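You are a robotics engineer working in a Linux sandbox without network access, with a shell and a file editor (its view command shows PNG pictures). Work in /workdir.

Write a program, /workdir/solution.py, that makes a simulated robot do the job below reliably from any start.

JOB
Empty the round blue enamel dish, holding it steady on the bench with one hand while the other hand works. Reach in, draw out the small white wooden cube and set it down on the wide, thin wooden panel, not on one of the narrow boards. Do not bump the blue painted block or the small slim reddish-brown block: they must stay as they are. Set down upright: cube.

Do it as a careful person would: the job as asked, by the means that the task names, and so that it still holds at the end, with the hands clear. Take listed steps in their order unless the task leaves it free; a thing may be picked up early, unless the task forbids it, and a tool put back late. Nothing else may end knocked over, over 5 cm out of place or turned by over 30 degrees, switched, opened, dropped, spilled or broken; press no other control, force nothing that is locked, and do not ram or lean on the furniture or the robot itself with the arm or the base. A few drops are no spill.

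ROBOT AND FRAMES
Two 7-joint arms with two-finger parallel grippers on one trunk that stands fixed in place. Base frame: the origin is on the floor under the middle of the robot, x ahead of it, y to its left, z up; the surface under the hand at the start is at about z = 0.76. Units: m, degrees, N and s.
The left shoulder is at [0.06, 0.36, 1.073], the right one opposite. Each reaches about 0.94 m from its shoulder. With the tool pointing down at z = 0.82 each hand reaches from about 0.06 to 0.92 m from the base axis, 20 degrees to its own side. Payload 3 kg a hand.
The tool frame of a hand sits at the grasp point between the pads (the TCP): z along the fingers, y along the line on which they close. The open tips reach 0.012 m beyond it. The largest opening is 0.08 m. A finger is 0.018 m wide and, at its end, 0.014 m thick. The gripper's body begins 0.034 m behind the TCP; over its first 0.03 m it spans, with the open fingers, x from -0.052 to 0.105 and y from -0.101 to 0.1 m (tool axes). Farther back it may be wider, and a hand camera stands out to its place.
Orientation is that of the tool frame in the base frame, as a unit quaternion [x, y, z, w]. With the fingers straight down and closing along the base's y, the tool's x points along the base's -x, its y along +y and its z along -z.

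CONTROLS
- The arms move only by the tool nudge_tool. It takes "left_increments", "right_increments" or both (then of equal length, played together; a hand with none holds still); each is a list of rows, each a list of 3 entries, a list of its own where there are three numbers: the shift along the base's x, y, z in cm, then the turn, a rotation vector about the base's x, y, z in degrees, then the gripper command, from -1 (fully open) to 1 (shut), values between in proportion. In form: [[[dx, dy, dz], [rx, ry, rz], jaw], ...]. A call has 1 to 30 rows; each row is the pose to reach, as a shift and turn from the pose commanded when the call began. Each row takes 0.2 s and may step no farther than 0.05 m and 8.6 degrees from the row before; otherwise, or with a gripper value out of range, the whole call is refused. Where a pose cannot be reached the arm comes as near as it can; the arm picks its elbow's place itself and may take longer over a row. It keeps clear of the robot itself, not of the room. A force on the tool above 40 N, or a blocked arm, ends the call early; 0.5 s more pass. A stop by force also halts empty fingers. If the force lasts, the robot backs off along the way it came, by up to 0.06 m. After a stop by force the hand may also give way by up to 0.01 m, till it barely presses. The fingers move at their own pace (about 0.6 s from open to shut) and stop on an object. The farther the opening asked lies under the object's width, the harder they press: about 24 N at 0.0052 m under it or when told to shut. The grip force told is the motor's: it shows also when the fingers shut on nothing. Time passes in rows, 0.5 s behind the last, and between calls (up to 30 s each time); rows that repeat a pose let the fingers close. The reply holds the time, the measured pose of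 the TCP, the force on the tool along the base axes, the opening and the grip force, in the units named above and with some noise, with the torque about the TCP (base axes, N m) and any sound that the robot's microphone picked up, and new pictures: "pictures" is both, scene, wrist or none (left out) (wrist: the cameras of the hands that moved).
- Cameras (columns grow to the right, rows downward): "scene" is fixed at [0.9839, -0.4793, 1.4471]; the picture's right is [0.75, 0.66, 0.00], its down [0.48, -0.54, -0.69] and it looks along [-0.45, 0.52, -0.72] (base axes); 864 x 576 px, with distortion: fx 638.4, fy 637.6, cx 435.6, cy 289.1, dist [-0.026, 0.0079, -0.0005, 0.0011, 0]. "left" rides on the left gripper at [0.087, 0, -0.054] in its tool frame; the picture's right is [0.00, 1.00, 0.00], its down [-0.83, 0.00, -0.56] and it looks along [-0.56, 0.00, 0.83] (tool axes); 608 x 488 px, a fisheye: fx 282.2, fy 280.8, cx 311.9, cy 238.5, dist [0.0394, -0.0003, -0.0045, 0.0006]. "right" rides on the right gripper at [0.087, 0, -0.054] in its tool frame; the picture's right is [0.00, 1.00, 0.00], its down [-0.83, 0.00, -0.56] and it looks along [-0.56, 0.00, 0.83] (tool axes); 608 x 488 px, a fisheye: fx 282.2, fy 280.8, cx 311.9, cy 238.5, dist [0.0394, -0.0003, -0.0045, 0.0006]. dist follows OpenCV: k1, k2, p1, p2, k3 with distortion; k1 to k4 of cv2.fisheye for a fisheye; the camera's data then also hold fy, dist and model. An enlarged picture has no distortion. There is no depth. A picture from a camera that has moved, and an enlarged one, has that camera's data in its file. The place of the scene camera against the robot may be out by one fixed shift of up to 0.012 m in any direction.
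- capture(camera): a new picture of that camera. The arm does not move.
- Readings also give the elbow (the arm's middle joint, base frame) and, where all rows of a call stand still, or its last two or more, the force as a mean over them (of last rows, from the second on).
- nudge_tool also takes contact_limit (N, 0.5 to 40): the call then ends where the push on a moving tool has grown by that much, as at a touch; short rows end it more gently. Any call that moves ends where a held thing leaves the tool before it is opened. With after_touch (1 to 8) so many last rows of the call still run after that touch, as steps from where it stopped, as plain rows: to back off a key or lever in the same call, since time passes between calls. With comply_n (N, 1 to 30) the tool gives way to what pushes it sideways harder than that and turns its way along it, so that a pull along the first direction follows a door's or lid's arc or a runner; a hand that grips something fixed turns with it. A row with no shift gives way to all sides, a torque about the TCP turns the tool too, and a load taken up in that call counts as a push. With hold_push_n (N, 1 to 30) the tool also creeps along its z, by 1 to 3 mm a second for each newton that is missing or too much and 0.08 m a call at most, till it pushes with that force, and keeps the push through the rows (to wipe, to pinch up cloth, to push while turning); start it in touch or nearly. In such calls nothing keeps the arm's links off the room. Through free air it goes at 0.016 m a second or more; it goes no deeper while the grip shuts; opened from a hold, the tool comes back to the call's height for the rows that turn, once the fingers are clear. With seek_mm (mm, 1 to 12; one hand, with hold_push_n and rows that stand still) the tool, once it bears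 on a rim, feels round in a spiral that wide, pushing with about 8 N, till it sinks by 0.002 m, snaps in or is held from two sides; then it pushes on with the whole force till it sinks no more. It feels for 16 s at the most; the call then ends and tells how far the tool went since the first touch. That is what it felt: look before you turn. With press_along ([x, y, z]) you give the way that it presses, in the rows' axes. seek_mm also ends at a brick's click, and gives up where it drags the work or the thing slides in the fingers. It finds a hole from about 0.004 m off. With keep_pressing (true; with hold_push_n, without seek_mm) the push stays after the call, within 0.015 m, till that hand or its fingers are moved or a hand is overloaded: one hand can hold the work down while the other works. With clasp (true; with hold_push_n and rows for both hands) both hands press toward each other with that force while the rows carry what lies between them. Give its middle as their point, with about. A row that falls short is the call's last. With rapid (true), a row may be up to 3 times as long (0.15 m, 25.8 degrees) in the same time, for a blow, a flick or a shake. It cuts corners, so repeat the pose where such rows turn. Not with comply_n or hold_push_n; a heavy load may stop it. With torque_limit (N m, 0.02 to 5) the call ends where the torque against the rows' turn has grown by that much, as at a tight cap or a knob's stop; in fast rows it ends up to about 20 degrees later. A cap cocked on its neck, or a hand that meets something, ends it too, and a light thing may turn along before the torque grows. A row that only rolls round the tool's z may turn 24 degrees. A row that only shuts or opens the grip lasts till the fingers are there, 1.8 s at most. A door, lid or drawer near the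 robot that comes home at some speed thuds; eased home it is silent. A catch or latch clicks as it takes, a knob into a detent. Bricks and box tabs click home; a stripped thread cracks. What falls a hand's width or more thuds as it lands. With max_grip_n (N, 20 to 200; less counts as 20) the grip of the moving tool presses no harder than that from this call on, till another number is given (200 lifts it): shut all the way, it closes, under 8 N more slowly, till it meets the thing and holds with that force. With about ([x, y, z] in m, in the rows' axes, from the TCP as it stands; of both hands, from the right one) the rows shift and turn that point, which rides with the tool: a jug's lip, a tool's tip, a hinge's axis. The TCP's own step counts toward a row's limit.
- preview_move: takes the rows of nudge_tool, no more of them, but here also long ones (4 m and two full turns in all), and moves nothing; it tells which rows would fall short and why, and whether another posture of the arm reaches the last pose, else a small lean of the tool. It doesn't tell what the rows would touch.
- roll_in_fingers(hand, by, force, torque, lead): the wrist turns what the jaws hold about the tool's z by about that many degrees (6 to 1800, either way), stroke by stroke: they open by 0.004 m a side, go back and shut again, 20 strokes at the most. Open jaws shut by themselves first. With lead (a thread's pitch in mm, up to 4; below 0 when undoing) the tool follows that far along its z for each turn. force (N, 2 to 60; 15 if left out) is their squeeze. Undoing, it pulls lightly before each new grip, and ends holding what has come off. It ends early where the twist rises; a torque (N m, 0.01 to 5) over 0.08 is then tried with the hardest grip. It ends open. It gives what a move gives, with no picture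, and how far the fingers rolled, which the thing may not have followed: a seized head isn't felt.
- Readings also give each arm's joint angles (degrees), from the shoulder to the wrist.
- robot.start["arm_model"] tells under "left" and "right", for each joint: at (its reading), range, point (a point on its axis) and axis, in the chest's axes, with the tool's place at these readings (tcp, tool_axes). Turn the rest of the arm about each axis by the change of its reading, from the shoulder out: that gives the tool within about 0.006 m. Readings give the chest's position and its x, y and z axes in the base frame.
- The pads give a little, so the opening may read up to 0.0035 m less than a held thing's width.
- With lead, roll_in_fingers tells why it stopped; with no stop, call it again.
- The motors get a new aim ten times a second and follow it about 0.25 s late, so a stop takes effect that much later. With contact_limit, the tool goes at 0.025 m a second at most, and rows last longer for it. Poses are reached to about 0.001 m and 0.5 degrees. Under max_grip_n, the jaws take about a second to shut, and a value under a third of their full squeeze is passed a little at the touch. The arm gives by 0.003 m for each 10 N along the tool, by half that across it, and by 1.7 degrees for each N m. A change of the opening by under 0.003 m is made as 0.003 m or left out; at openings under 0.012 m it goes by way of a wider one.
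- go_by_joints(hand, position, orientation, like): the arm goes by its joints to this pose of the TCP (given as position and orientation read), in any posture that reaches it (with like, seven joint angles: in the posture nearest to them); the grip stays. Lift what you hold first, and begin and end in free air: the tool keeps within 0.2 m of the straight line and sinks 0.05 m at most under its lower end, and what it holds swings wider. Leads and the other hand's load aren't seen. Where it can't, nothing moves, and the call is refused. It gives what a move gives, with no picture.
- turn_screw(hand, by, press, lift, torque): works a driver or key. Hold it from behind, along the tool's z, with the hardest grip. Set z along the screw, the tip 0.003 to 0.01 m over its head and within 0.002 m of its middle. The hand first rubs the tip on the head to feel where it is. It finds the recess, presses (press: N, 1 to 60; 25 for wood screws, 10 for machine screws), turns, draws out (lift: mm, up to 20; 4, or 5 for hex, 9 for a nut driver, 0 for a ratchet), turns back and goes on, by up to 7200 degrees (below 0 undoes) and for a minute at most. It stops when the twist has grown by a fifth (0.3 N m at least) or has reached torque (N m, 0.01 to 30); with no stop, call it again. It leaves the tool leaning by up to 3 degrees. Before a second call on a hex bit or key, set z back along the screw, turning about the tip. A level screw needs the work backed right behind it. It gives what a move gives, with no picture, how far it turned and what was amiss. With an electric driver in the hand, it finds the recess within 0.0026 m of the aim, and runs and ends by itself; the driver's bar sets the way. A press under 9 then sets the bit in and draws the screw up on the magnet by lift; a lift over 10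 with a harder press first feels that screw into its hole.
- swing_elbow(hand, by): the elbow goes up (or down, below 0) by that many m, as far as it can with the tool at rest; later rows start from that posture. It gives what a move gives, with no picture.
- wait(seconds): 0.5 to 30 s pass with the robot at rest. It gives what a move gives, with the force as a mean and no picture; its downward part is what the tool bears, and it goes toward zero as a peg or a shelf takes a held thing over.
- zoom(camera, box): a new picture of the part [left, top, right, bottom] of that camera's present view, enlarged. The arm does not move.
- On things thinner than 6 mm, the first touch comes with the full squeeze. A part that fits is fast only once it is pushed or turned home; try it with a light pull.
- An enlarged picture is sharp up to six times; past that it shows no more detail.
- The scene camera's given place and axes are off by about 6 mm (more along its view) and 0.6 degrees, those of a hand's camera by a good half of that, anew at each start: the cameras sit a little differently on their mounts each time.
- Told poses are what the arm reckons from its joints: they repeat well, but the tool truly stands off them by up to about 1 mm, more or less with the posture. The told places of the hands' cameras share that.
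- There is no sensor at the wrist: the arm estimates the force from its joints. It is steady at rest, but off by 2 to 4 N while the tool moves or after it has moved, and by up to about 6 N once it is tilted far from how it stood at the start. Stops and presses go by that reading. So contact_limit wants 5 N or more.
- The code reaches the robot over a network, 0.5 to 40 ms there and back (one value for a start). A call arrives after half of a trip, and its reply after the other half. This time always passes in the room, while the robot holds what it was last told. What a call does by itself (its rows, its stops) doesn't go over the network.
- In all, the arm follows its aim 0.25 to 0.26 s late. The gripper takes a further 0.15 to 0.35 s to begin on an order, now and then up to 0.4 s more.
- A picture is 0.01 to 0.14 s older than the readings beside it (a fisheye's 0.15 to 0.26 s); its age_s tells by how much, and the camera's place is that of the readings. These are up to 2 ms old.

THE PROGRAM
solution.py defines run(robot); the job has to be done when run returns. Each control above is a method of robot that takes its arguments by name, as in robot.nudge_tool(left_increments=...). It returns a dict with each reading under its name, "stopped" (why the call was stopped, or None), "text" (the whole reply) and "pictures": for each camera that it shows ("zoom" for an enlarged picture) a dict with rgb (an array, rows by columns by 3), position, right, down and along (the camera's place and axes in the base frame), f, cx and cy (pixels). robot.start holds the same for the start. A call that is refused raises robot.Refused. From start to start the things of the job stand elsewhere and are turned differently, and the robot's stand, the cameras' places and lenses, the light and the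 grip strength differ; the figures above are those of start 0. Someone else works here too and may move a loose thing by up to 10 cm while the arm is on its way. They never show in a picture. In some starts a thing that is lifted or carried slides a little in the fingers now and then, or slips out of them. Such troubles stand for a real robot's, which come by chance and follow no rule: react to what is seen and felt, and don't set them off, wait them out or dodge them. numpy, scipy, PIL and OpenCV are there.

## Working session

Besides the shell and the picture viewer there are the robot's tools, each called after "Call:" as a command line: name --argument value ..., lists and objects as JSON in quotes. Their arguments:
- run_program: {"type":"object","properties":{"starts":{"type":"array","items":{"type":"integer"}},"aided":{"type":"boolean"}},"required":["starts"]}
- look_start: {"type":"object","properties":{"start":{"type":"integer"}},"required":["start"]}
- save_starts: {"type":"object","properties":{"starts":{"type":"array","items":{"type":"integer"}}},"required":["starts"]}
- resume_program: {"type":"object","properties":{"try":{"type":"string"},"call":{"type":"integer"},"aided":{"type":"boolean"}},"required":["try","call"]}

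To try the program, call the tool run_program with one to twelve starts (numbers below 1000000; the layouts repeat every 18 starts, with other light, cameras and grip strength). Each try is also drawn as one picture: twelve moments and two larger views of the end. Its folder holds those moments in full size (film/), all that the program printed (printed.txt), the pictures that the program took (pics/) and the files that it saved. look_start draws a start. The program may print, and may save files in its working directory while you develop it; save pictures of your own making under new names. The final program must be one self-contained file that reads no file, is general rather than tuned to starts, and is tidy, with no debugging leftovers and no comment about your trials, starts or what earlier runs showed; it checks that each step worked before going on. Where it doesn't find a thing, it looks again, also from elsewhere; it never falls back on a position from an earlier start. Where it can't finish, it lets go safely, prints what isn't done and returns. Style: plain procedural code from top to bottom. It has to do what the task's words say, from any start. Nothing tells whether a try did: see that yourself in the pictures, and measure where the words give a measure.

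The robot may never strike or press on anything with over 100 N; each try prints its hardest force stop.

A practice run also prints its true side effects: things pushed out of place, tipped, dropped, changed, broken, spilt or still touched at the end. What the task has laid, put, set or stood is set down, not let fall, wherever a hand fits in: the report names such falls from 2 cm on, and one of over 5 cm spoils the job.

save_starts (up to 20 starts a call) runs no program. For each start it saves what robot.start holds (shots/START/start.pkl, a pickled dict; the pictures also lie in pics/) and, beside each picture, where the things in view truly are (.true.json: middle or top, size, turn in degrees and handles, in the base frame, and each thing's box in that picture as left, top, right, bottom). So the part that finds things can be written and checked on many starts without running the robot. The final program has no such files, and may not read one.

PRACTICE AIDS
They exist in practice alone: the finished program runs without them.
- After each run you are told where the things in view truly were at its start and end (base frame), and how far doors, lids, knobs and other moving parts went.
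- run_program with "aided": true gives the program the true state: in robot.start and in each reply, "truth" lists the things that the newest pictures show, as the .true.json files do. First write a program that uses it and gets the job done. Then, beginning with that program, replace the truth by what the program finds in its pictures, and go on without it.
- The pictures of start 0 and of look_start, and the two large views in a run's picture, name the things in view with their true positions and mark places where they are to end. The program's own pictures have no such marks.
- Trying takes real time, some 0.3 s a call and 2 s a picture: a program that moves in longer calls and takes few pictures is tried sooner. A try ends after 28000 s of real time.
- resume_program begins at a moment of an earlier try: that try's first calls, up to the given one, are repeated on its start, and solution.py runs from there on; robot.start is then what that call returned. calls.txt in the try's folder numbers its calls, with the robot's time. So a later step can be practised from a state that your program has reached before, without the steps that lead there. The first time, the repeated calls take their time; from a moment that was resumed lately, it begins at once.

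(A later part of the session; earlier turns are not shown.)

View /workdir/pics/a.png

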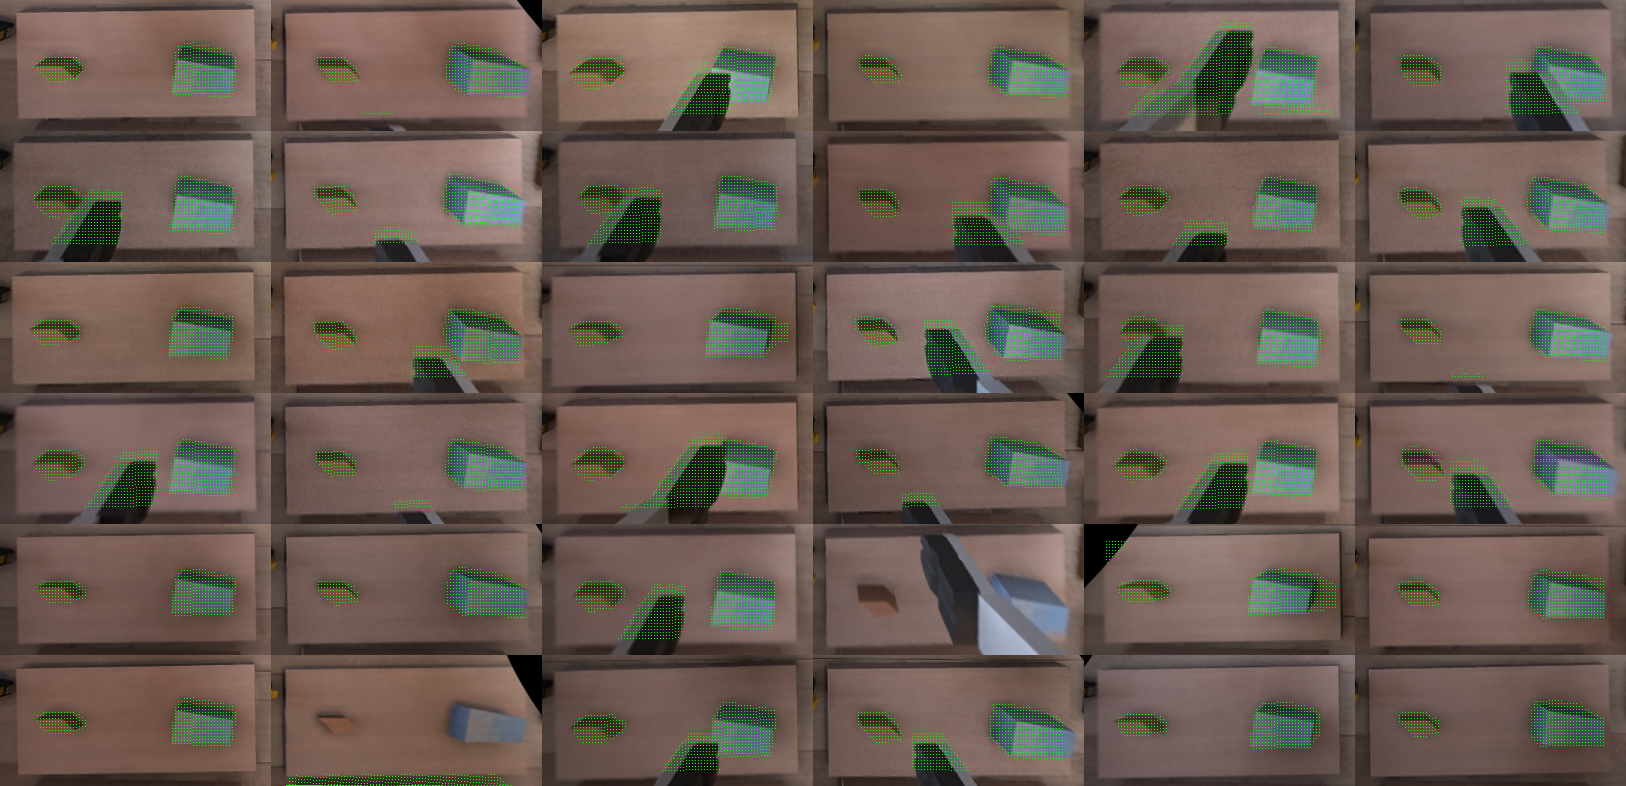

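```bash
cd /workdir && ls && cat see.py
```

```text
cam.py
geo.py
head.py
kin.py
mont.py
o1.txt
o2.txt
opt.py
opt2.py
pics
runs
see.py
shots
solution.py
start0
t1.py
t2.py
t3.py
t4.py
tab.py
"""Pinch the rim of the dish with the left hand; with the right, move the cube from it onto the panel."""
import itertools

import cv2
import numpy as np
from scipy.ndimage import uniform_filter1d
from scipy.spatial import cKDTree
from scipy.spatial.transform import Rotation

BENCH_Z = 0.76
RIM_Z, RIM_RADIUS = BENCH_Z + 0.036, 0.058
FLOOR_Z, FLOOR_RADIUS = BENCH_Z + 0.004, 0.0415
PANEL_Z, PANEL_HALF = BENCH_Z + 0.018, np.array([0.24, 0.1075])
CUBE_HEIGHT, CUBE_WIDTH = 0.04, 0.037
BLOCK_HEIGHT = 0.03

DOWN = Rotation.from_quat([0, 1, 0, 0])
UP = np.array([0.0, 0.0, 1.0])


# ---------------------------------------------------------------- geometry

def turn(axis, degrees):
    return Rotation.from_euler(axis, degrees, degrees=True)


def heading(degrees):
    """Unit vectors in the bench plane."""
    angle = np.radians(degrees)
    return np.stack([np.cos(angle), np.sin(angle)], -1)


def lift_to(xy, z):
    xy = np.asarray(xy, float)
    return np.concatenate([xy, np.broadcast_to(z, xy.shape[:-1])[..., None]], -1)


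def grid(centre, half, step):
    """Points round a centre: rows run along x, columns along y."""
    counts = np.round(np.broadcast_to(half, 2) / step).astype(int)
    axes = [np.arange(-n, n + 1) * step for n in counts]
    return np.stack(np.meshgrid(*axes, indexing="ij"), -1) + centre


def pose_of(state, hand):
    return np.array(state[hand + "_position"]), Rotation.from_quat(state[hand + "_orientation"])


def hand_boxes(gap):
    """A hand as boxes in its tool frame, each as its ranges in x, y and z."""
    boxes = [[(-0.020, 0.020), (-0.100, 0.100), (-0.050, -0.035)],
             [(-0.025, 0.025), (-0.101, 0.100), (-0.075, -0.050)],
             [(-0.030, 0.030), (-0.104, 0.100), (-0.103, -0.075)],
             [(-0.052, -0.025), (-0.016, 0.016), (-0.100, -0.053)],
             [(0.030, 0.075), (-0.006, 0.006), (-0.100, -0.065)],
             [(0.072, 0.106), (-0.015, 0.015), (-0.082, -0.043)],
             [(-0.042, 0.042), (-0.100, 0.095), (-0.155, -0.103)],
             [(-0.055, 0.055), (-0.055, 0.055), (-0.290, -0.155)]]
    for side in (-1, 1):
        for reach, z in ((0.014, (-0.008, 0.012)), (0.021, (-0.018, -0.008)), (0.027, (-0.036, -0.018))):
            boxes.append([(-0.009, 0.009), sorted((side * gap / 2, side * (gap / 2 + reach))), z])
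    return np.array(boxes)


def box_points(box, step):
    """Points on the faces of a box."""
    axes = [np.linspace(low, high, int((high - low) / step) + 2) for low, high in box]
    points = np.stack(np.meshgrid(*axes), -1).reshape(-1, 3)
    return points[((points == box[:, 0]) | (points == box[:, 1])).any(1)]


# ---------------------------------------------------------------- pictures

def project(view, points):
    offset = points - view["position"]
    x, y, z = (offset @ view[axis] for axis in ("right", "down", "along"))
    k = view["dist"]
    if view["model"] == "fisheye":
        radius = np.hypot(x, y) + 1e-9
        angle = np.minimum(np.arctan2(radius, z), 1.5)
        scale = angle * np.polyval([k[3], k[2], k[1], k[0], 1], angle ** 2) / radius
    else:
        z = np.maximum(z, 0.01)
        scale = np.polyval([k[4], k[1], k[0], 1], np.minimum((x * x + y * y) / z ** 2, 2)) / z
    return np.stack([view["cx"] + view["f"] * x * scale, view["cy"] + view["fy"] * y * scale], -1)


def sample(view, name, points):
    """A layer of the picture where it shows these points; nan where it does not."""
    pixels = project(view, points).astype(np.float32).reshape(len(points), -1, 2)
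    values = cv2.remap(view[name], pixels, None, cv2.INTER_LINEAR, borderValue=np.nan)
    return values.reshape(points.shape[:-1])


def make_view(state, camera, shifts):
    """A picture with its camera's place corrected, and layers in which the hands are blanked out."""
    view = dict(state["pictures"][camera])
    hidden = np.zeros(view["rgb"].shape[:2], np.uint8)
    if camera in shifts:
        view["position"] = view["position"] + pose_of(state, camera)[1].apply(shifts[camera])
        for hand in ("left", "right"):
            position, rotation = pose_of(state, hand)
            for number, box in enumerate(hand_boxes(state[hand + "_finger_gap"])):
                if hand == camera and 1 <= number <= 7:
                    continue
                points = position + rotation.apply(box_points(box, 0.01))
                points = points[(points - view["position"]) @ view["along"] > 0.005]
                if len(points):
                    outline = cv2.convexHull(project(view, points).astype(np.int32))
                    cv2.fillConvexPoly(hidden, outline, 1)
    if view["model"] == "fisheye":
        rows, columns = np.indices(hidden.shape)
        hidden[np.hypot(columns - view["cx"], rows - view["cy"]) > 1.12 * view["f"]] = 1
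    colour = np.log(cv2.GaussianBlur(view["rgb"].astype(np.float32), (0, 0), 0.8) + 10)
    colour[hidden > 0] = np.nan
    red, green, blue = np.moveaxis(colour, -1, 0)
    white = np.minimum(red, blue)
    view.update(teal=green - red, white=white, wood=white + 2 * (red - green), bright=(red + green + blue) / 3)
    return view


def find_camera_shift(state, hand):
    """How far a wrist camera is off its told place, from where it sees its own finger pads."""
    view = make_view(state, hand, {})
    position, rotation = pose_of(state, hand)
    rays, targets = [], []
    for side in (-1, 1):
        corner = np.array([side * (state[hand + "_finger_gap"] / 2 + 0.0087), 0.0085])
        spots = grid(corner, 0.011, 0.0002)

        def light(offsets):
            yz = spots[:, :, None] + np.array(offsets) * [side, 1]
            points = np.insert(yz, 0, 0.009, axis=-1)
            return sample(view, "bright", position + rotation.apply(points.reshape(-1, 3)).reshape(points.shape))

        along, across = np.linspace(-0.013, -0.001, 7), np.linspace(-0.008, -0.001, 6)
        back = light([(0.0008, z) for z in along]) - light([(-0.0008, z) for z in along])
        tip = light([(y, 0.0008) for y in across]) - light([(y, -0.0008) for y in across])
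        score = np.nan_to_num(back.mean(-1) + tip.mean(-1))
        seen = spots.reshape(-1, 2)[score.argmax()]
        ray = np.insert(seen, 0, 0.009) - rotation.inv().apply(view["position"] - position)
        across_ray = np.eye(3) - np.outer(ray, ray) / (ray @ ray)
        rays.append(across_ray)
        targets.append(across_ray @ np.insert(corner - seen, 0, 0.0))
    shift, miss = np.linalg.lstsq(np.vstack(rays), np.concatenate(targets), rcond=None)[:2]
    if miss[0] > 0.0015 ** 2 or np.linalg.norm(shift) > 0.013:
        return None
    return shift


def mean_seen(values, least):
    """Mean over the last axis; nan where less than that share of it is seen."""
    seen = np.isfinite(values)
    mean = np.where(seen, values, 0).sum(-1) / np.maximum(seen.sum(-1), 1)
    return np.where(seen.mean(-1) >= least, mean, np.nan)


def best_spot(spots, score):
    score = np.nan_to_num(score, nan=-9)
    return spots.reshape(-1, spots.shape[-1])[score.argmax()], score.max()


def find_dish(view, near, reach):
    """Middle of the dish: a blue-green ring of the rim's size."""
    spokes = heading(np.arange(0, 360, 15))
    spots = grid(near, reach, 0.005)
    inner = sample(view, "teal", lift_to(spots[:, :, None] + 0.05 * spokes, RIM_Z))
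    outer = sample(view, "teal", lift_to(spots[:, :, None] + 0.07 * spokes, RIM_Z))
    centre, score = best_spot(spots, mean_seen(np.clip(inner - outer, -0.2, 0.2), 0.45))
    if score < 0.1:
        return None
    spokes = heading(np.arange(0, 360, 5))
    to_camera = view["position"] - lift_to(centre + RIM_RADIUS * spokes, RIM_Z)
    flare = (RIM_RADIUS - FLOOR_RADIUS) / (RIM_Z - BENCH_Z)
    spokes = spokes[(to_camera * lift_to(spokes, -flare)).sum(1) < 0]
    spots = grid(centre, 0.015, 0.0005)
    inner = sample(view, "teal", lift_to(spots[:, :, None] + (RIM_RADIUS - 0.0015) * spokes, RIM_Z))
    outer = sample(view, "teal", lift_to(spots[:, :, None] + (RIM_RADIUS + 0.0015) * spokes, RIM_Z))
    centre, score = best_spot(spots, mean_seen(np.clip(inner - outer, -0.3, 0.3), 0.4))
    return centre if score > 0.05 else None


def fit_rectangle(view, layer, z, near, reach, half, yaws, step, cap):
    """The rectangle whose weakest side, and whose sides as a whole, stand out most: middle, yaw, contrast."""
    counts = np.round(np.broadcast_to(half, 2) / step).astype(int)
    best = near, 0.0, -9.0
    for yaw in yaws:
        spots = near + grid(0, reach + (counts + 3) * step, step) @ heading([yaw, yaw + 90])
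        image = sample(view, layer, lift_to(spots, z))
        sides = []
        for axis in (0, 1):
            rise = np.clip(np.roll(image, -2, axis) - np.roll(image, 2, axis), -cap, cap)
            length = 2 * counts[1 - axis] - 1
            seen = uniform_filter1d(np.isfinite(rise).astype(float), length, 1 - axis)
            mean = uniform_filter1d(np.nan_to_num(rise), length, 1 - axis) / np.maximum(seen, 0.6)
            sides += [np.roll(mean, counts[axis], axis), -np.roll(mean, -counts[axis], axis)]
        inside = tuple(slice(n + 3, -n - 3) for n in counts)
        centre, score = best_spot(spots[inside], (np.mean(sides, 0) + np.min(sides, 0))[inside] / 2)
        if score > best[2]:
            best = centre, yaw, score
    return best


def find_cube(view, near, reach, top):
    """The cube's top face: its corners, its middle and the directions in which its sides face."""
    centre, yaw, score = fit_rectangle(view, "white", top, near, reach, CUBE_WIDTH / 2, range(0, 90, 6), 0.00155, 0.4)
    if score < 0.12:
        return None
    lines = []
    for side in range(4):
        options = grid(0, (14, 14), 0.5).reshape(-1, 2) * [1, 0.0005] + [yaw + 90 * side, CUBE_WIDTH / 2]
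        normal, tangent = heading(options[:, :1]), heading(options[:, :1] + 90)
        edge = centre + normal * options[:, 1:, None] + tangent * np.linspace(-0.013, 0.013, 27)[:, None]
        step = sample(view, "white", lift_to(edge - 0.0008 * normal, top))
        step = step - sample(view, "white", lift_to(edge + 0.0008 * normal, top))
        line, score = best_spot(options, mean_seen(step, 0.5))
        if score < 0.05:
            return None
        lines.append(line)
    faces, offsets = np.array(lines).T
    corners = centre + np.array([np.linalg.solve(heading(faces[[i - 1, i]]), offsets[[i - 1, i]]) for i in range(4)])
    lengths = np.linalg.norm(corners - np.roll(corners, 1, 0), axis=1)
    if lengths.min() < 0.029 or lengths.max() > 0.047:
        return None
    return {"centre": corners.mean(0), "corners": corners, "faces": faces, "top": top}


def find_panel(view, near, reach):
    """The wide panel, with the spots on it that are taken by something or can't be seen."""
    centre, yaw, _ = fit_rectangle(view, "wood", PANEL_Z, near, reach, PANEL_HALF, range(0, 180, 3), 0.004, 0.25)
    yaws = yaw + np.arange(-3, 3.1, 0.5)
    centre, yaw, score = fit_rectangle(view, "wood", PANEL_Z, centre, 0.016, PANEL_HALF, yaws, 0.002, 0.25)
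    axes = heading([yaw, yaw + 90])
    spots = centre + grid(0, PANEL_HALF - 0.012, 0.003) @ axes
    odd = np.zeros(spots.shape[:2], bool)
    for layer, limit in (("teal", 0.05), ("bright", 0.2)):
        image = sample(view, layer, lift_to(spots, PANEL_Z))
        unseen = np.isnan(image)
        if score < 0.07 or unseen.mean() > 0.4:
            return None
        image = cv2.GaussianBlur(np.nan_to_num(image - np.nanmedian(image)), (0, 0), 1)
        odd |= np.abs(image - cv2.GaussianBlur(np.clip(image, -limit, limit), (0, 0), 12)) > limit
    odd = cv2.morphologyEx(odd.astype(np.uint8), cv2.MORPH_OPEN, np.ones((3, 3)))
    if odd.mean() > 0.25:
        return None
    areas = cv2.connectedComponentsWithStats(odd)[2][1:, cv2.CC_STAT_AREA] * 0.003 ** 2
    taken = (cv2.dilate(odd, np.ones((3, 3))) > 0) | unseen
    return {"centre": centre, "axes": axes, "taken": spots[::2, ::2][taken[::2, ::2]],
            "blocks": int((areas > 0.0006).sum()), "unseen": unseen.mean(), "score": score}
```

```bash
cd /workdir && cat solution.py && echo ------- && cat head.py && echo ------- && cat t2.py && echo ------ && cat t4.py
```

```text
import numpy as np, pickle
from scipy.spatial.transform import Rotation as Rot
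def rows(r,hand,p,R,jaw,n=None):
    p0=np.array(r[hand+'_position']);R0=Rot.from_quat(r[hand+'_orientation'])
    d=np.array(p)-p0; rv=(R*R0.inv()).as_rotvec(degrees=True)
    n=n or int(max(1,np.ceil(np.linalg.norm(d)/0.03),np.ceil(np.linalg.norm(rv)/7)))
    return [[(d*100*(i+1)/n).tolist(),(rv*(i+1)/n).tolist(),jaw] for i in range(n)]
def go(robot,r,hand,p,R,jaw=-1,**k):
    r=robot.nudge_tool(**{hand+'_increments':rows(r,hand,p,R,jaw)},**k)
    print(hand,r['stopped'],r[hand+'_position'],r[hand+'_joint angles']);return r
DOWN=Rot.from_quat([0,1,0,0])
def Rz(a):return Rot.from_euler('z',a,degrees=True)
def Ry(a):return Rot.from_euler('y',a,degrees=True)
def Rx(a):return Rot.from_euler('x',a,degrees=True)
def T(r,n):
    t=[t for t in r['truth'] if t['name']==n]
    return t[0] if t else None
def show(r,tag):
    def print(*a):
        open('log.txt','a').write(' '.join(map(str,a))+'\n')
    print(tag,r['time_s'],r['stopped'],'| dish',*[(t['centre'],t['yaw'],t['tilt']) if t else None for t in (T(r,'enamel dish'),T(r,'cube offcut'),T(r,'painted offcut'),T(r,'slim offcut'))])
    print('    L',r['left_wrist_force'],r['left_finger_gap'],r['left_grip_force'],'R',r['right_position'],r['right_wrist_force'],r['right_finger_gap'],r['right_grip_force'])
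def go(robot,r,hand,p,R,jaw=-1,**k):
    return robot.nudge_tool(**{hand+'_increments':rows(r,hand,p,R,jaw)},**k)
def J(g):return 1-g/0.04
def run(robot):
    r=robot.start
    c=r['pictures']['scene']
    def zoom(p,w):
        v=p-c['position'];z=v@c['along'];u=c['cx']+c['f']*(v@c['right'])/z;vv=c['cy']+c['f']*(v@c['down'])/z
        try: robot.zoom(camera='scene',box=[int(u-w*1.5),int(vv-w),int(u+w*1.5),int(vv+w)])
        except robot.Refused as e: print(e)
    show(r,'start')
    d=np.array(T(r,'enamel dish')['centre']);d[2]=0
    psi,al,be,D=37,20,57,0.009
    Rb=Rz(psi)*Rx(-al)*Ry(be)*DOWN
    low=Rb.apply([[-.009,0,.012],[.009,0,.012]]);low=low[low[:,2].argmin()]
    b=np.radians(be);s=D*(np.tan(b)-1/np.tan(b))/2
    pb=Rz(psi).apply([-s,0.057-D*np.tan(np.radians(al)),0.796-D])-low
    Ra=Rz(-90)*Ry(43)*DOWN
    r=go(robot,r,'right',d+[0,-0.2,0.98],Ra,J(0.052))
    r=go(robot,r,'left',d+pb+[0,0.03,0.12],Rb,J(0.018),pictures='both');show(r,'above')
    d=np.array(T(r,'enamel dish')['centre']);d[2]=0
    r=go(robot,r,'left',d+pb+[0,0,0.03],Rb,J(0.018),pictures='both');show(r,'near')
    d=np.array(T(r,'enamel dish')['centre']);d[2]=0
    r=go(robot,r,'left',d+pb+[0,0,0.03],Rb,J(0.018))
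    r=go(robot,r,'left',d+pb,Rb,J(0.018),contact_limit=6,pictures='both');show(r,'down')
    r=robot.nudge_tool(left_increments=[[[0,0,0],[0,0,0],1]]*3,max_grip_n=20,pictures='both');show(r,'pinch')
    q=np.array(T(r,'cube offcut')['centre'])
    pa=q+[0,-0.006,0.010]
    r=go(robot,r,'right',pa+[0,-0.05,0.05],Ra,J(0.052),pictures='both');show(r,'pre')
    q=np.array(T(r,'cube offcut')['centre'])
    pa=q+[0,-0.006,0.010]
    r=go(robot,r,'right',pa,Ra,J(0.052),contact_limit=6,pictures='both');show(r,'at')
    r=robot.nudge_tool(right_increments=[[[0,0,0],[0,0,0],1]]*3,pictures='both');show(r,'grip')
    r=go(robot,r,'right',pa+[0,-0.022,0.042],Ra,1,pictures='both');show(r,'lift')
    r=go(robot,r,'right',pa+[0.04,-0.08,0.045],Ra,1,pictures='both');show(r,'out')
    p=np.array(T(robot.start,'spare panel top')['top'])+[-0.045,-0.04,0.03]
    r=go(robot,r,'right',p+[0,-0.006,0.022],Ra,1,pictures='both');show(r,'over')
    r=go(robot,r,'right',p+[0,-0.006,-0.005],Ra,1,contact_limit=6,pictures='both');show(r,'set')
    r=robot.nudge_tool(right_increments=[[[0,0,0],[0,0,0],J(0.06)]]*3);
    r=go(robot,r,'right',p+[0,-0.05,0.1],Ra,J(0.06),pictures='both');show(r,'free')
    r=robot.nudge_tool(left_increments=[[[0,0,0],[0,0,0],J(0.018)]]*3);
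    r=go(robot,r,'left',d+pb+[0,0,0.1],Rb,J(0.018),pictures='both');show(r,'end')
-------
import numpy as np, pickle
from scipy.spatial.transform import Rotation as Rot
def rows(r,hand,p,R,jaw,n=None):
    p0=np.array(r[hand+'_position']);R0=Rot.from_quat(r[hand+'_orientation'])
    d=np.array(p)-p0; rv=(R*R0.inv()).as_rotvec(degrees=True)
    n=n or int(max(1,np.ceil(np.linalg.norm(d)/0.03),np.ceil(np.linalg.norm(rv)/7)))
    return [[(d*100*(i+1)/n).tolist(),(rv*(i+1)/n).tolist(),jaw] for i in range(n)]
def go(robot,r,hand,p,R,jaw=-1,**k):
    r=robot.nudge_tool(**{hand+'_increments':rows(r,hand,p,R,jaw)},**k)
    print(hand,r['stopped'],r[hand+'_position'],r[hand+'_joint angles']);return r
DOWN=Rot.from_quat([0,1,0,0])
def Rz(a):return Rot.from_euler('z',a,degrees=True)
def Ry(a):return Rot.from_euler('y',a,degrees=True)
def Rx(a):return Rot.from_euler('x',a,degrees=True)
-------
import pickle,json,glob,os,time,sys
from see import *
import see
def truth(s):
    th={}
    for c in ('scene','left','right'):
        for t in json.load(open(f'shots/{s}/pics/000_{c}.true.json'))['things']: th[t['name']]=t
    return th
STARTS=sorted(int(os.path.basename(p)) for p in glob.glob('shots/*'))
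if __name__=='__main__':
  S=[];E0=[];E1=[]
  for s in STARTS:
    st=pickle.load(open(f'shots/{s}/start.pkl','rb'));d=np.array(truth(s)['enamel dish']['centre'][:2]);o=[]
    t=time.time()
    sh={h:find_camera_shift(st,h) for h in('left','right')}
    for h in('left','right','scene'):
        DBG.clear()
        a=find_dish(make_view(st,h,{h:np.zeros(3)} if h!='scene' else {}),[0.55,0],(0.3,0.4));b=find_dish(make_view(st,h,sh),[0.55,0],(0.3,0.4)) if h!='scene' else None
        f=lambda v:None if v is None else np.round((v-d)*1000,1).tolist()
        o.append((np.round(sh[h]*1000,1).tolist() if h in sh else '',f(a),f(b),[round(float(x),2) for x in DBG[:1]]))
        if h in sh:
            S.append(sh[h])
            if a is not None and b is not None:E0.append(a-d);E1.append(b-d)
    print(s,*o)
  print(np.mean(S,0)*1e3,np.std(S,0)*1e3,np.mean(E0,0)*1e3,np.std(E0,0)*1e3,np.mean(E1,0)*1e3,np.std(E1,0)*1e3,time.time()-t)
------
from t2 import *
from PIL import Image
ims=[]
for s in STARTS:
    st=pickle.load(open(f'shots/{s}/start.pkl','rb'));th=truth(s);d=np.array(th['enamel dish']['centre'][:2]);pc=np.array(th['spare panel top']['top'][:2])
    sh={h:find_camera_shift(st,h) for h in('left','right')};o=[]
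    for h in('left','right','scene'):
        v=make_view(st,h,sh);t=time.time();p=find_panel(v,d+[0.1,0],0.3);t=time.time()-t
        c=find_cube(v,d,0.04,0.804)
        o.append((None if p is None else (np.round((p['centre']-pc)*1e3).tolist(),round(float(p['score']),2),p['blocks'],round(float(p['unseen']),2)),None if c is None else np.round((c['centre']-d)*1e3).tolist()))
        if h!='scene':
            P=lift_to(grid(pc,(0.13,0.27),0.002),PANEL_Z);im=cv2.remap(v['rgb'],project(v,P).astype(np.float32),None,1)
            if p:
                for q in p['taken']:
                    i,j=np.round((q-pc+[0.13,0.27])/0.002).astype(int);im[min(max(i,0),130),min(max(j,0),270)]=(0,255,0)
            ims.append(im)
    print(s,*o)
print(t)
Image.fromarray(np.vstack([np.hstack(ims[i:i+6]) for i in range(0,36,6)])).save('pics/a.png')
```

```bash
cd /workdir && cat kin.py && echo ------- && cat geo.py && echo ------- && cat opt2.py && ls runs && ls runs/006_start8 runs/006_start8/pics && cat runs/006_start8/log.txt | head -80
```

```text
import pickle, numpy as np
from geo import Rot,Rz,Ry,Rx,DOWN
from scipy.optimize import least_squares
st=pickle.load(open('shots/0/start.pkl','rb'))
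AM=st['arm_model'];CH=np.array(st['chest position'])
def fk(hand,q):
    m=AM[hand];R=np.eye(3);t=np.zeros(3);pts=[];axs=[]
    for a,p,ax,qq in zip(m['at'],m['point'],m['axis'],q):
        p=np.array(p);ax=np.array(ax);pts.append(R@p+t+CH);axs.append(R@ax)
        Q=Rot.from_rotvec(ax/np.linalg.norm(ax)*np.radians(qq-a)).as_matrix()
        t=t+R@(p-Q@p);R=R@Q
    return R@np.array(m['tcp'])+t+CH,R@np.array(m['tool_axes']).T,np.array(pts),np.array(axs)
def track(hand,q,p1,R1,n=25):
    lim=np.array(AM[hand]['range']);q=np.array(q,float);p0,R0,_,_=fk(hand,q);R0=Rot.from_matrix(R0);rv=(R1*R0.inv()).as_rotvec()
    for i in range(1,n+1):
        p=p0+(p1-p0)*i/n;R=Rot.from_rotvec(rv*i/n)*R0
        for _ in range(3):
            pc,Rc,pts,axs=fk(hand,q)
            e=np.r_[p-pc,0.3*(R*Rot.from_matrix(Rc).inv()).as_rotvec()]
            J=np.vstack([np.cross(axs,pc-pts).T,0.3*axs.T])
            w=np.clip(np.minimum(q-lim[:,0],lim[:,1]-q)/25,0.05,1)
            q=np.clip(q+np.degrees(w*(J.T@np.linalg.solve((J*w)@J.T+1e-5*np.eye(6),e))),lim[:,0],lim[:,1])
    pc,Rc,pts,axs=fk(hand,q)
    return q,np.linalg.norm(pc-p1),np.degrees((R1*Rot.from_matrix(Rc).inv()).magnitude()),pts
if __name__=='__main__':
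  for d in ([.35,.02],[.436,.02],[.48,-.03],[.5,.07],[.6,-.03],[.6,.06],[.68,-.08]):
    d=np.array(d+[0])
    for name,hand,p,Rs in (('hold near','left',[.034,.047,.8],[Rz(-37)*Rx(-21)*DOWN,Rz(-37)*Rx(-21)*Ry(-57)*Rz(180)*DOWN]),
        ('hold far','left',[-.034,.047,.8],[Rz(37)*Rx(-21)*DOWN,Rz(37)*Rx(-21)*Ry(57)*DOWN]),
        ('cube','right',[0,0,.8],[Rz(-90)*DOWN,Rz(-90)*Ry(45)*DOWN])):
        q=AM[hand]['at']
        if name=='hold near': Rs=[Rz(70)*DOWN,Rz(143)*DOWN,Rs[1]]
        for k,R in enumerate(Rs): q,e,ea,pts=track(hand,q,d+p+[0,0,0.12],R)
        q,e,ea,pts=track(hand,q,d+p,R)
        print(d[:2],name,np.round(q),'err %.3f %.1f'%(e,ea),'wrist',np.round(pts[5]-d,2),'elbow',np.round(pts[3]-d,2))
-------
import numpy as np, itertools
from scipy.spatial import ConvexHull, cKDTree
from scipy.spatial.transform import Rotation as Rot
def boxp(x,y,z): return [list(p) for p in itertools.product(x,y,z)]
def cyl(r,z0,z1,n=12): return [[r*np.cos(a),r*np.sin(a),z] for a in np.arange(n)*2*np.pi/n for z in(z0,z1)]
def parts(gap):
    P=[boxp((-.018,.018),(-.095,.095),(-.035,))+boxp((-.02,.02),(-.101,.1),(-.045,))+boxp((-.03,.03),(-.101,.1),(-.1,)),
       boxp((-.052,-.025),(-.016,.016),(-.053,-.1)),
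       [[.107,s*.015,-.064] for s in(-1,1)]+[[.095,s*.015,-.043] for s in(-1,1)]+[[.072,s*.015,-.06] for s in(-1,1)]+[[.085,s*.015,-.082] for s in(-1,1)],
       boxp((.03,),(-.006,.006),(-.085,-.1))+boxp((.08,),(-.006,.006),(-.06,-.075)),
       cyl(.046,-.103,-.16),boxp((-.036,.036),(0,.095),(-.108,-.15)),cyl(.056,-.16,-.29)]
    for s in(-1,1):
        P.append(boxp((-.009,.009),(s*gap/2,s*(gap/2+.014)),(.012,-.008)))
        P.append(boxp((-.009,.009),(s*gap/2,s*(gap/2+.014)),(-.008,))+boxp((-.0105,.0105),(s*(gap/2+.008),s*(gap/2+.027)),(-.036,)))
    return [np.array(p) for p in P]
def samp(p,h=0.005):
    H=ConvexHull(p);o=[]
    for t in H.simplices:
        a,b,c=p[t];n=int(max(np.linalg.norm(a-b),np.linalg.norm(a-c),np.linalg.norm(b-c))/h)+1
        for i in range(n+1):
            for j in range(n+1-i):o.append(a+(b-a)*i/n+(c-a)*j/n)
    o=np.array(o);_,k=np.unique(np.round(o/h*1.3),axis=0,return_index=True)
    return np.vstack([o[k],p])
class Hand:
    def __init__(s,gap):
        s.P=parts(gap);s.S=[samp(p,0.005 if p[:,2].max()>-.1 else 0.012) for p in s.P];s.pts=np.vstack(s.S);s.tree=cKDTree(s.pts)
        s.body=np.vstack(s.S[:7]); s.V=np.vstack(s.P[:7])
        s.eq=[ConvexHull(p).equations for p in s.P]
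    def dist(s,q):
        d=s.tree.query(q,distance_upper_bound=0.06)[0]
        m=d.min()
        if m<0.006:
            qq=q[d<0.03]
            return min((qq@e[:,:3].T+e[:,3]).max(1).min() for e in s.eq)
        return min(m,0.06)
def Rz(a):return Rot.from_euler('z',a,degrees=True)
def Ry(a):return Rot.from_euler('y',a,degrees=True)
def Rx(a):return Rot.from_euler('x',a,degrees=True)
DOWN=Rot.from_quat([0,1,0,0])
-------
from geo import *
from scipy.optimize import differential_evolution
import sys
A=Hand(0.054);B=Hand(0.005);B2=Hand(0.016)
cube=samp(np.array(boxp((-.02,.02),(-.02,.02),(.764,.804))))
def env(pts):
    r=np.hypot(pts[:,0],pts[:,1]); 
    return min(pts[:,2].min()-0.76, np.hypot(np.maximum(r-0.059,0),np.maximum(pts[:,2]-0.796,0)).min())
def pose(v):
    g,off,zc,psi,al,be=v
    Ra=Ry(g)*DOWN; pa=np.array([off,0,zc])
    Rb=Rz(psi)*Rx(-al)*Ry(be)*DOWN
    low=Rb.apply(np.array(boxp((-.009,.009),(0,),(.012,))));low=low[low[:,2].argmin()]
    D=0.009;b=np.radians(max(abs(be),20))
    s=np.sign(be)*D*(np.tan(b)-1/np.tan(b))/2
    pb=Rz(psi).apply([-s,0.057-D*np.tan(np.radians(al)),0.796-D])-low
    return Ra,pa,Rb,pb
def f(v,show=False):
    Ra,pa,Rb,pb=pose(v)
    qb=Rb.apply(B.pts)+pb
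    d=A.dist(Ra.inv().apply(qb-pa))
    ea=env(Ra.apply(A.body)+pa);eb=env(Rb.apply(B.body)+pb)
    dc=B2.dist(Rb.inv().apply(cube-pb))
    if show:print(np.round(v,3).tolist(),'hands %.3f envA %.3f envB %.3f cube %.3f'%(d,ea,eb,dc),np.round(pb,4),flush=True)
    return -(d-3*max(0,0.007-ea)-3*max(0,0.007-eb)-3*max(0,0.004-dc))
if __name__=='__main__':
  for g in map(float,sys.argv[1:]):
    for pb,bb in ((((-90,0),(30,75)),((-90,0),(-50,-20)))if g<=0 else (((0,90),(-50,-20)),((0,90),(-75,-30)),((40,130),(20,75)))):
        if g>0 and bb==(-75,-30): pb,bb=(-90+180,180),(30,75)
        if g<=0 and bb[0]<0: pb=(-180,-90)
        r=differential_evolution(f,[(g,g+.01),(-.008,.008),(.79,.797),pb,(0,22),bb],popsize=7,maxiter=30,seed=1,polish=False)
        f(r.x,True)
002_start4
003_start4
004_start11
005_start11
006_start0
006_start1
006_start14
006_start2
006_start3
006_start5
006_start6
006_start8
runs/006_start8:
calls.txt
film
film.png
log.txt
pics
printed.txt
solution.py

runs/006_start8/pics:
000_left.json
000_left.png
000_right.json
000_right.png
000_scene.json
000_scene.png
002_left.json
002_left.png
002_scene.json
002_scene.png
003_left.json
003_left.png
003_scene.json
003_scene.png
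005_left.json
005_left.png
005_scene.json
005_scene.png
006_left.json
006_left.png
006_scene.json
006_scene.png
007_right.json
007_right.png
007_scene.json
007_scene.png
008_right.json
008_right.png
008_scene.json
008_scene.png
009_right.json
009_right.png
009_scene.json
009_scene.png
010_right.json
010_right.png
010_scene.json
010_scene.png
011_right.json
011_right.png
011_scene.json
011_scene.png
012_right.json
012_right.png
012_scene.json
012_scene.png
013_right.json
013_right.png
013_scene.json
013_scene.png
015_right.json
015_right.png
015_scene.json
015_scene.png
017_left.json
017_left.png
017_scene.json
017_scene.png
start 0.0 None | dish ([0.6, 0.06, 0.778], -90.0, 0) ([0.601, 0.059, 0.784], -90.0, 0) ([0.83, 0.199, 0.793], -90.0, 0) ([0.837, -0.082, 0.788], -90.0, 0)
    L [0.0, 0.0, 0.0] 0.08 0.1 R [0.6505, -0.194, 1.0414] [0.0, 0.0, 0.0] 0.08 0.0
above 5.9 None | dish ([0.6, 0.06, 0.778], -90.0, 0) ([0.601, 0.059, 0.784], -90.0, 0) ([0.83, 0.199, 0.793], -90.0, 0) ([0.837, -0.082, 0.788], -90.0, 0)
    L [-2.8, 2.1, 2.7] 0.0179 0.1 R [0.5997, -0.1401, 0.9801] [-2.7, 2.0, 1.0] 0.052 0.0
near 7.3 None | dish ([0.6, 0.06, 0.778], -90.0, 0) ([0.601, 0.059, 0.784], -90.0, 0) ([0.83, 0.199, 0.793], -90.0, 0) ([0.837, -0.082, 0.788], -90.0, 0)
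    L [-2.8, 0.8, 3.1] 0.0179 0.0 R [0.5998, -0.1401, 0.98] [-2.2, 1.3, 0.6] 0.052 0.0
down 9.8 None | dish ([0.6, 0.06, 0.778], -90.0, 0) ([0.601, 0.059, 0.784], -90.0, 0) ([0.83, 0.199, 0.793], -90.0, 0) ([0.837, -0.082, 0.788], -90.0, 0)
    L [-2.3, 0.7, 3.2] 0.0179 0.2 R [0.6, -0.14, 0.9799] [-1.8, 1.3, 0.5] 0.052 0.2
pinch 12.2 None | dish ([0.599, 0.058, 0.778], -92.0, 0) ([0.601, 0.058, 0.784], -91.0, 0) ([0.83, 0.199, 0.793], -90.0, 0) ([0.837, -0.082, 0.788], -90.0, 0)
    L [-2.2, 0.7, 4.0] 0.0027 16.5 R [0.6, -0.1401, 0.9799] [-1.9, 1.3, 0.5] 0.052 0.1
pre 14.2 None | dish ([0.599, 0.058, 0.778], -92.0, 0) ([0.601, 0.058, 0.784], -91.0, 0) ([0.83, 0.199, 0.793], -90.0, 0) ([0.837, -0.082, 0.788], -90.0, 0)
    L [-2.7, 0.0, 4.2] 0.0027 16.6 R [0.6011, 0.0029, 0.8443] [-2.5, 1.1, 1.0] 0.052 0.0
at 17.6 None | dish ([0.599, 0.058, 0.778], -92.0, 0) ([0.601, 0.058, 0.784], -91.0, 0) ([0.83, 0.199, 0.793], -90.0, 0) ([0.837, -0.082, 0.788], -90.0, 0)
    L [-2.7, 0.6, 4.2] 0.0027 16.0 R [0.6014, 0.0515, 0.7936] [-1.9, 1.5, 2.1] 0.052 0.1
grip 19.1 None | dish ([0.599, 0.058, 0.778], -92.0, 0) ([0.601, 0.058, 0.784], -90.0, 0) ([0.83, 0.199, 0.793], -90.0, 0) ([0.837, -0.082, 0.788], -90.0, 0)
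    L [-2.5, 0.7, 4.0] 0.0027 16.3 R [0.6014, 0.0514, 0.7935] [-1.8, 1.7, 1.9] 0.0393 26.9
lift 20.2 stopped in row 2 (right hand): the held thing left the tool; the commanded pose is now the measured one | dish ([0.599, 0.058, 0.778], -92.0, 0) ([0.603, 0.04, 0.784], -95.0, 0) ([0.83, 0.199, 0.793], -90.0, 0) ([0.837, -0.082, 0.788], -90.0, 0)
    L [-2.9, 1.3, 4.2] 0.0027 16.4 R [0.6008, 0.0298, 0.8367] [-2.3, 1.8, 1.5] 0.0283 0.1
out 21.4 None | dish ([0.599, 0.059, 0.778], -92.0, 0) ([0.603, 0.04, 0.784], -95.0, 0) ([0.83, 0.199, 0.793], -90.0, 0) ([0.837, -0.082, 0.788], -90.0, 0)
    L [-2.8, 1.4, 4.4] 0.0027 16.3 R [0.6409, -0.0286, 0.8395] [-2.7, 2.5, 0.2] 0.0 20.0
over 23.1 None | dish ([0.599, 0.058, 0.778], -92.0, 0) ([0.603, 0.04, 0.784], -95.0, 0) ([0.83, 0.199, 0.793], -90.0, 0) ([0.837, -0.082, 0.788], -90.0, 0)
    L [-2.4, 0.2, 3.6] 0.0027 16.6 R [0.7901, 0.0153, 0.8299] [-2.8, 1.0, 0.6] 0.0 20.3
set 24.8 None | dish ([0.599, 0.059, 0.778], -92.0, 0) ([0.603, 0.04, 0.784], -95.0, 0) ([0.83, 0.199, 0.793], -90.0, 0) ([0.837, -0.082, 0.788], -90.0, 0)
    L [-2.7, 0.4, 4.0] 0.0027 16.8 R [0.7897, 0.0131, 0.8032] [-2.1, 0.5, 1.0] 0.0 20.0
free 27.9 None | dish ([0.599, 0.058, 0.778], -92.0, 0) ([0.603, 0.04, 0.784], -95.0, 0) ([0.83, 0.199, 0.793], -90.0, 0) ([0.837, -0.082, 0.788], -90.0, 0)
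    L [-2.3, 0.6, 3.0] 0.0027 16.9 R [0.7903, -0.0305, 0.9083] [-1.3, 2.2, 0.2] 0.0598 0.0
end 30.6 None | dish ([0.599, 0.059, 0.778], -92.0, 0) ([0.603, 0.04, 0.784], -95.0, 0) ([0.83, 0.199, 0.793], -90.0, 0) ([0.837, -0.082, 0.788], -90.0, 0)
    L [-2.4, -0.1, 0.7] 0.0177 0.0 R [0.7902, -0.0299, 0.9084] [-1.1, 1.8, 1.0] 0.0598 0.1
```

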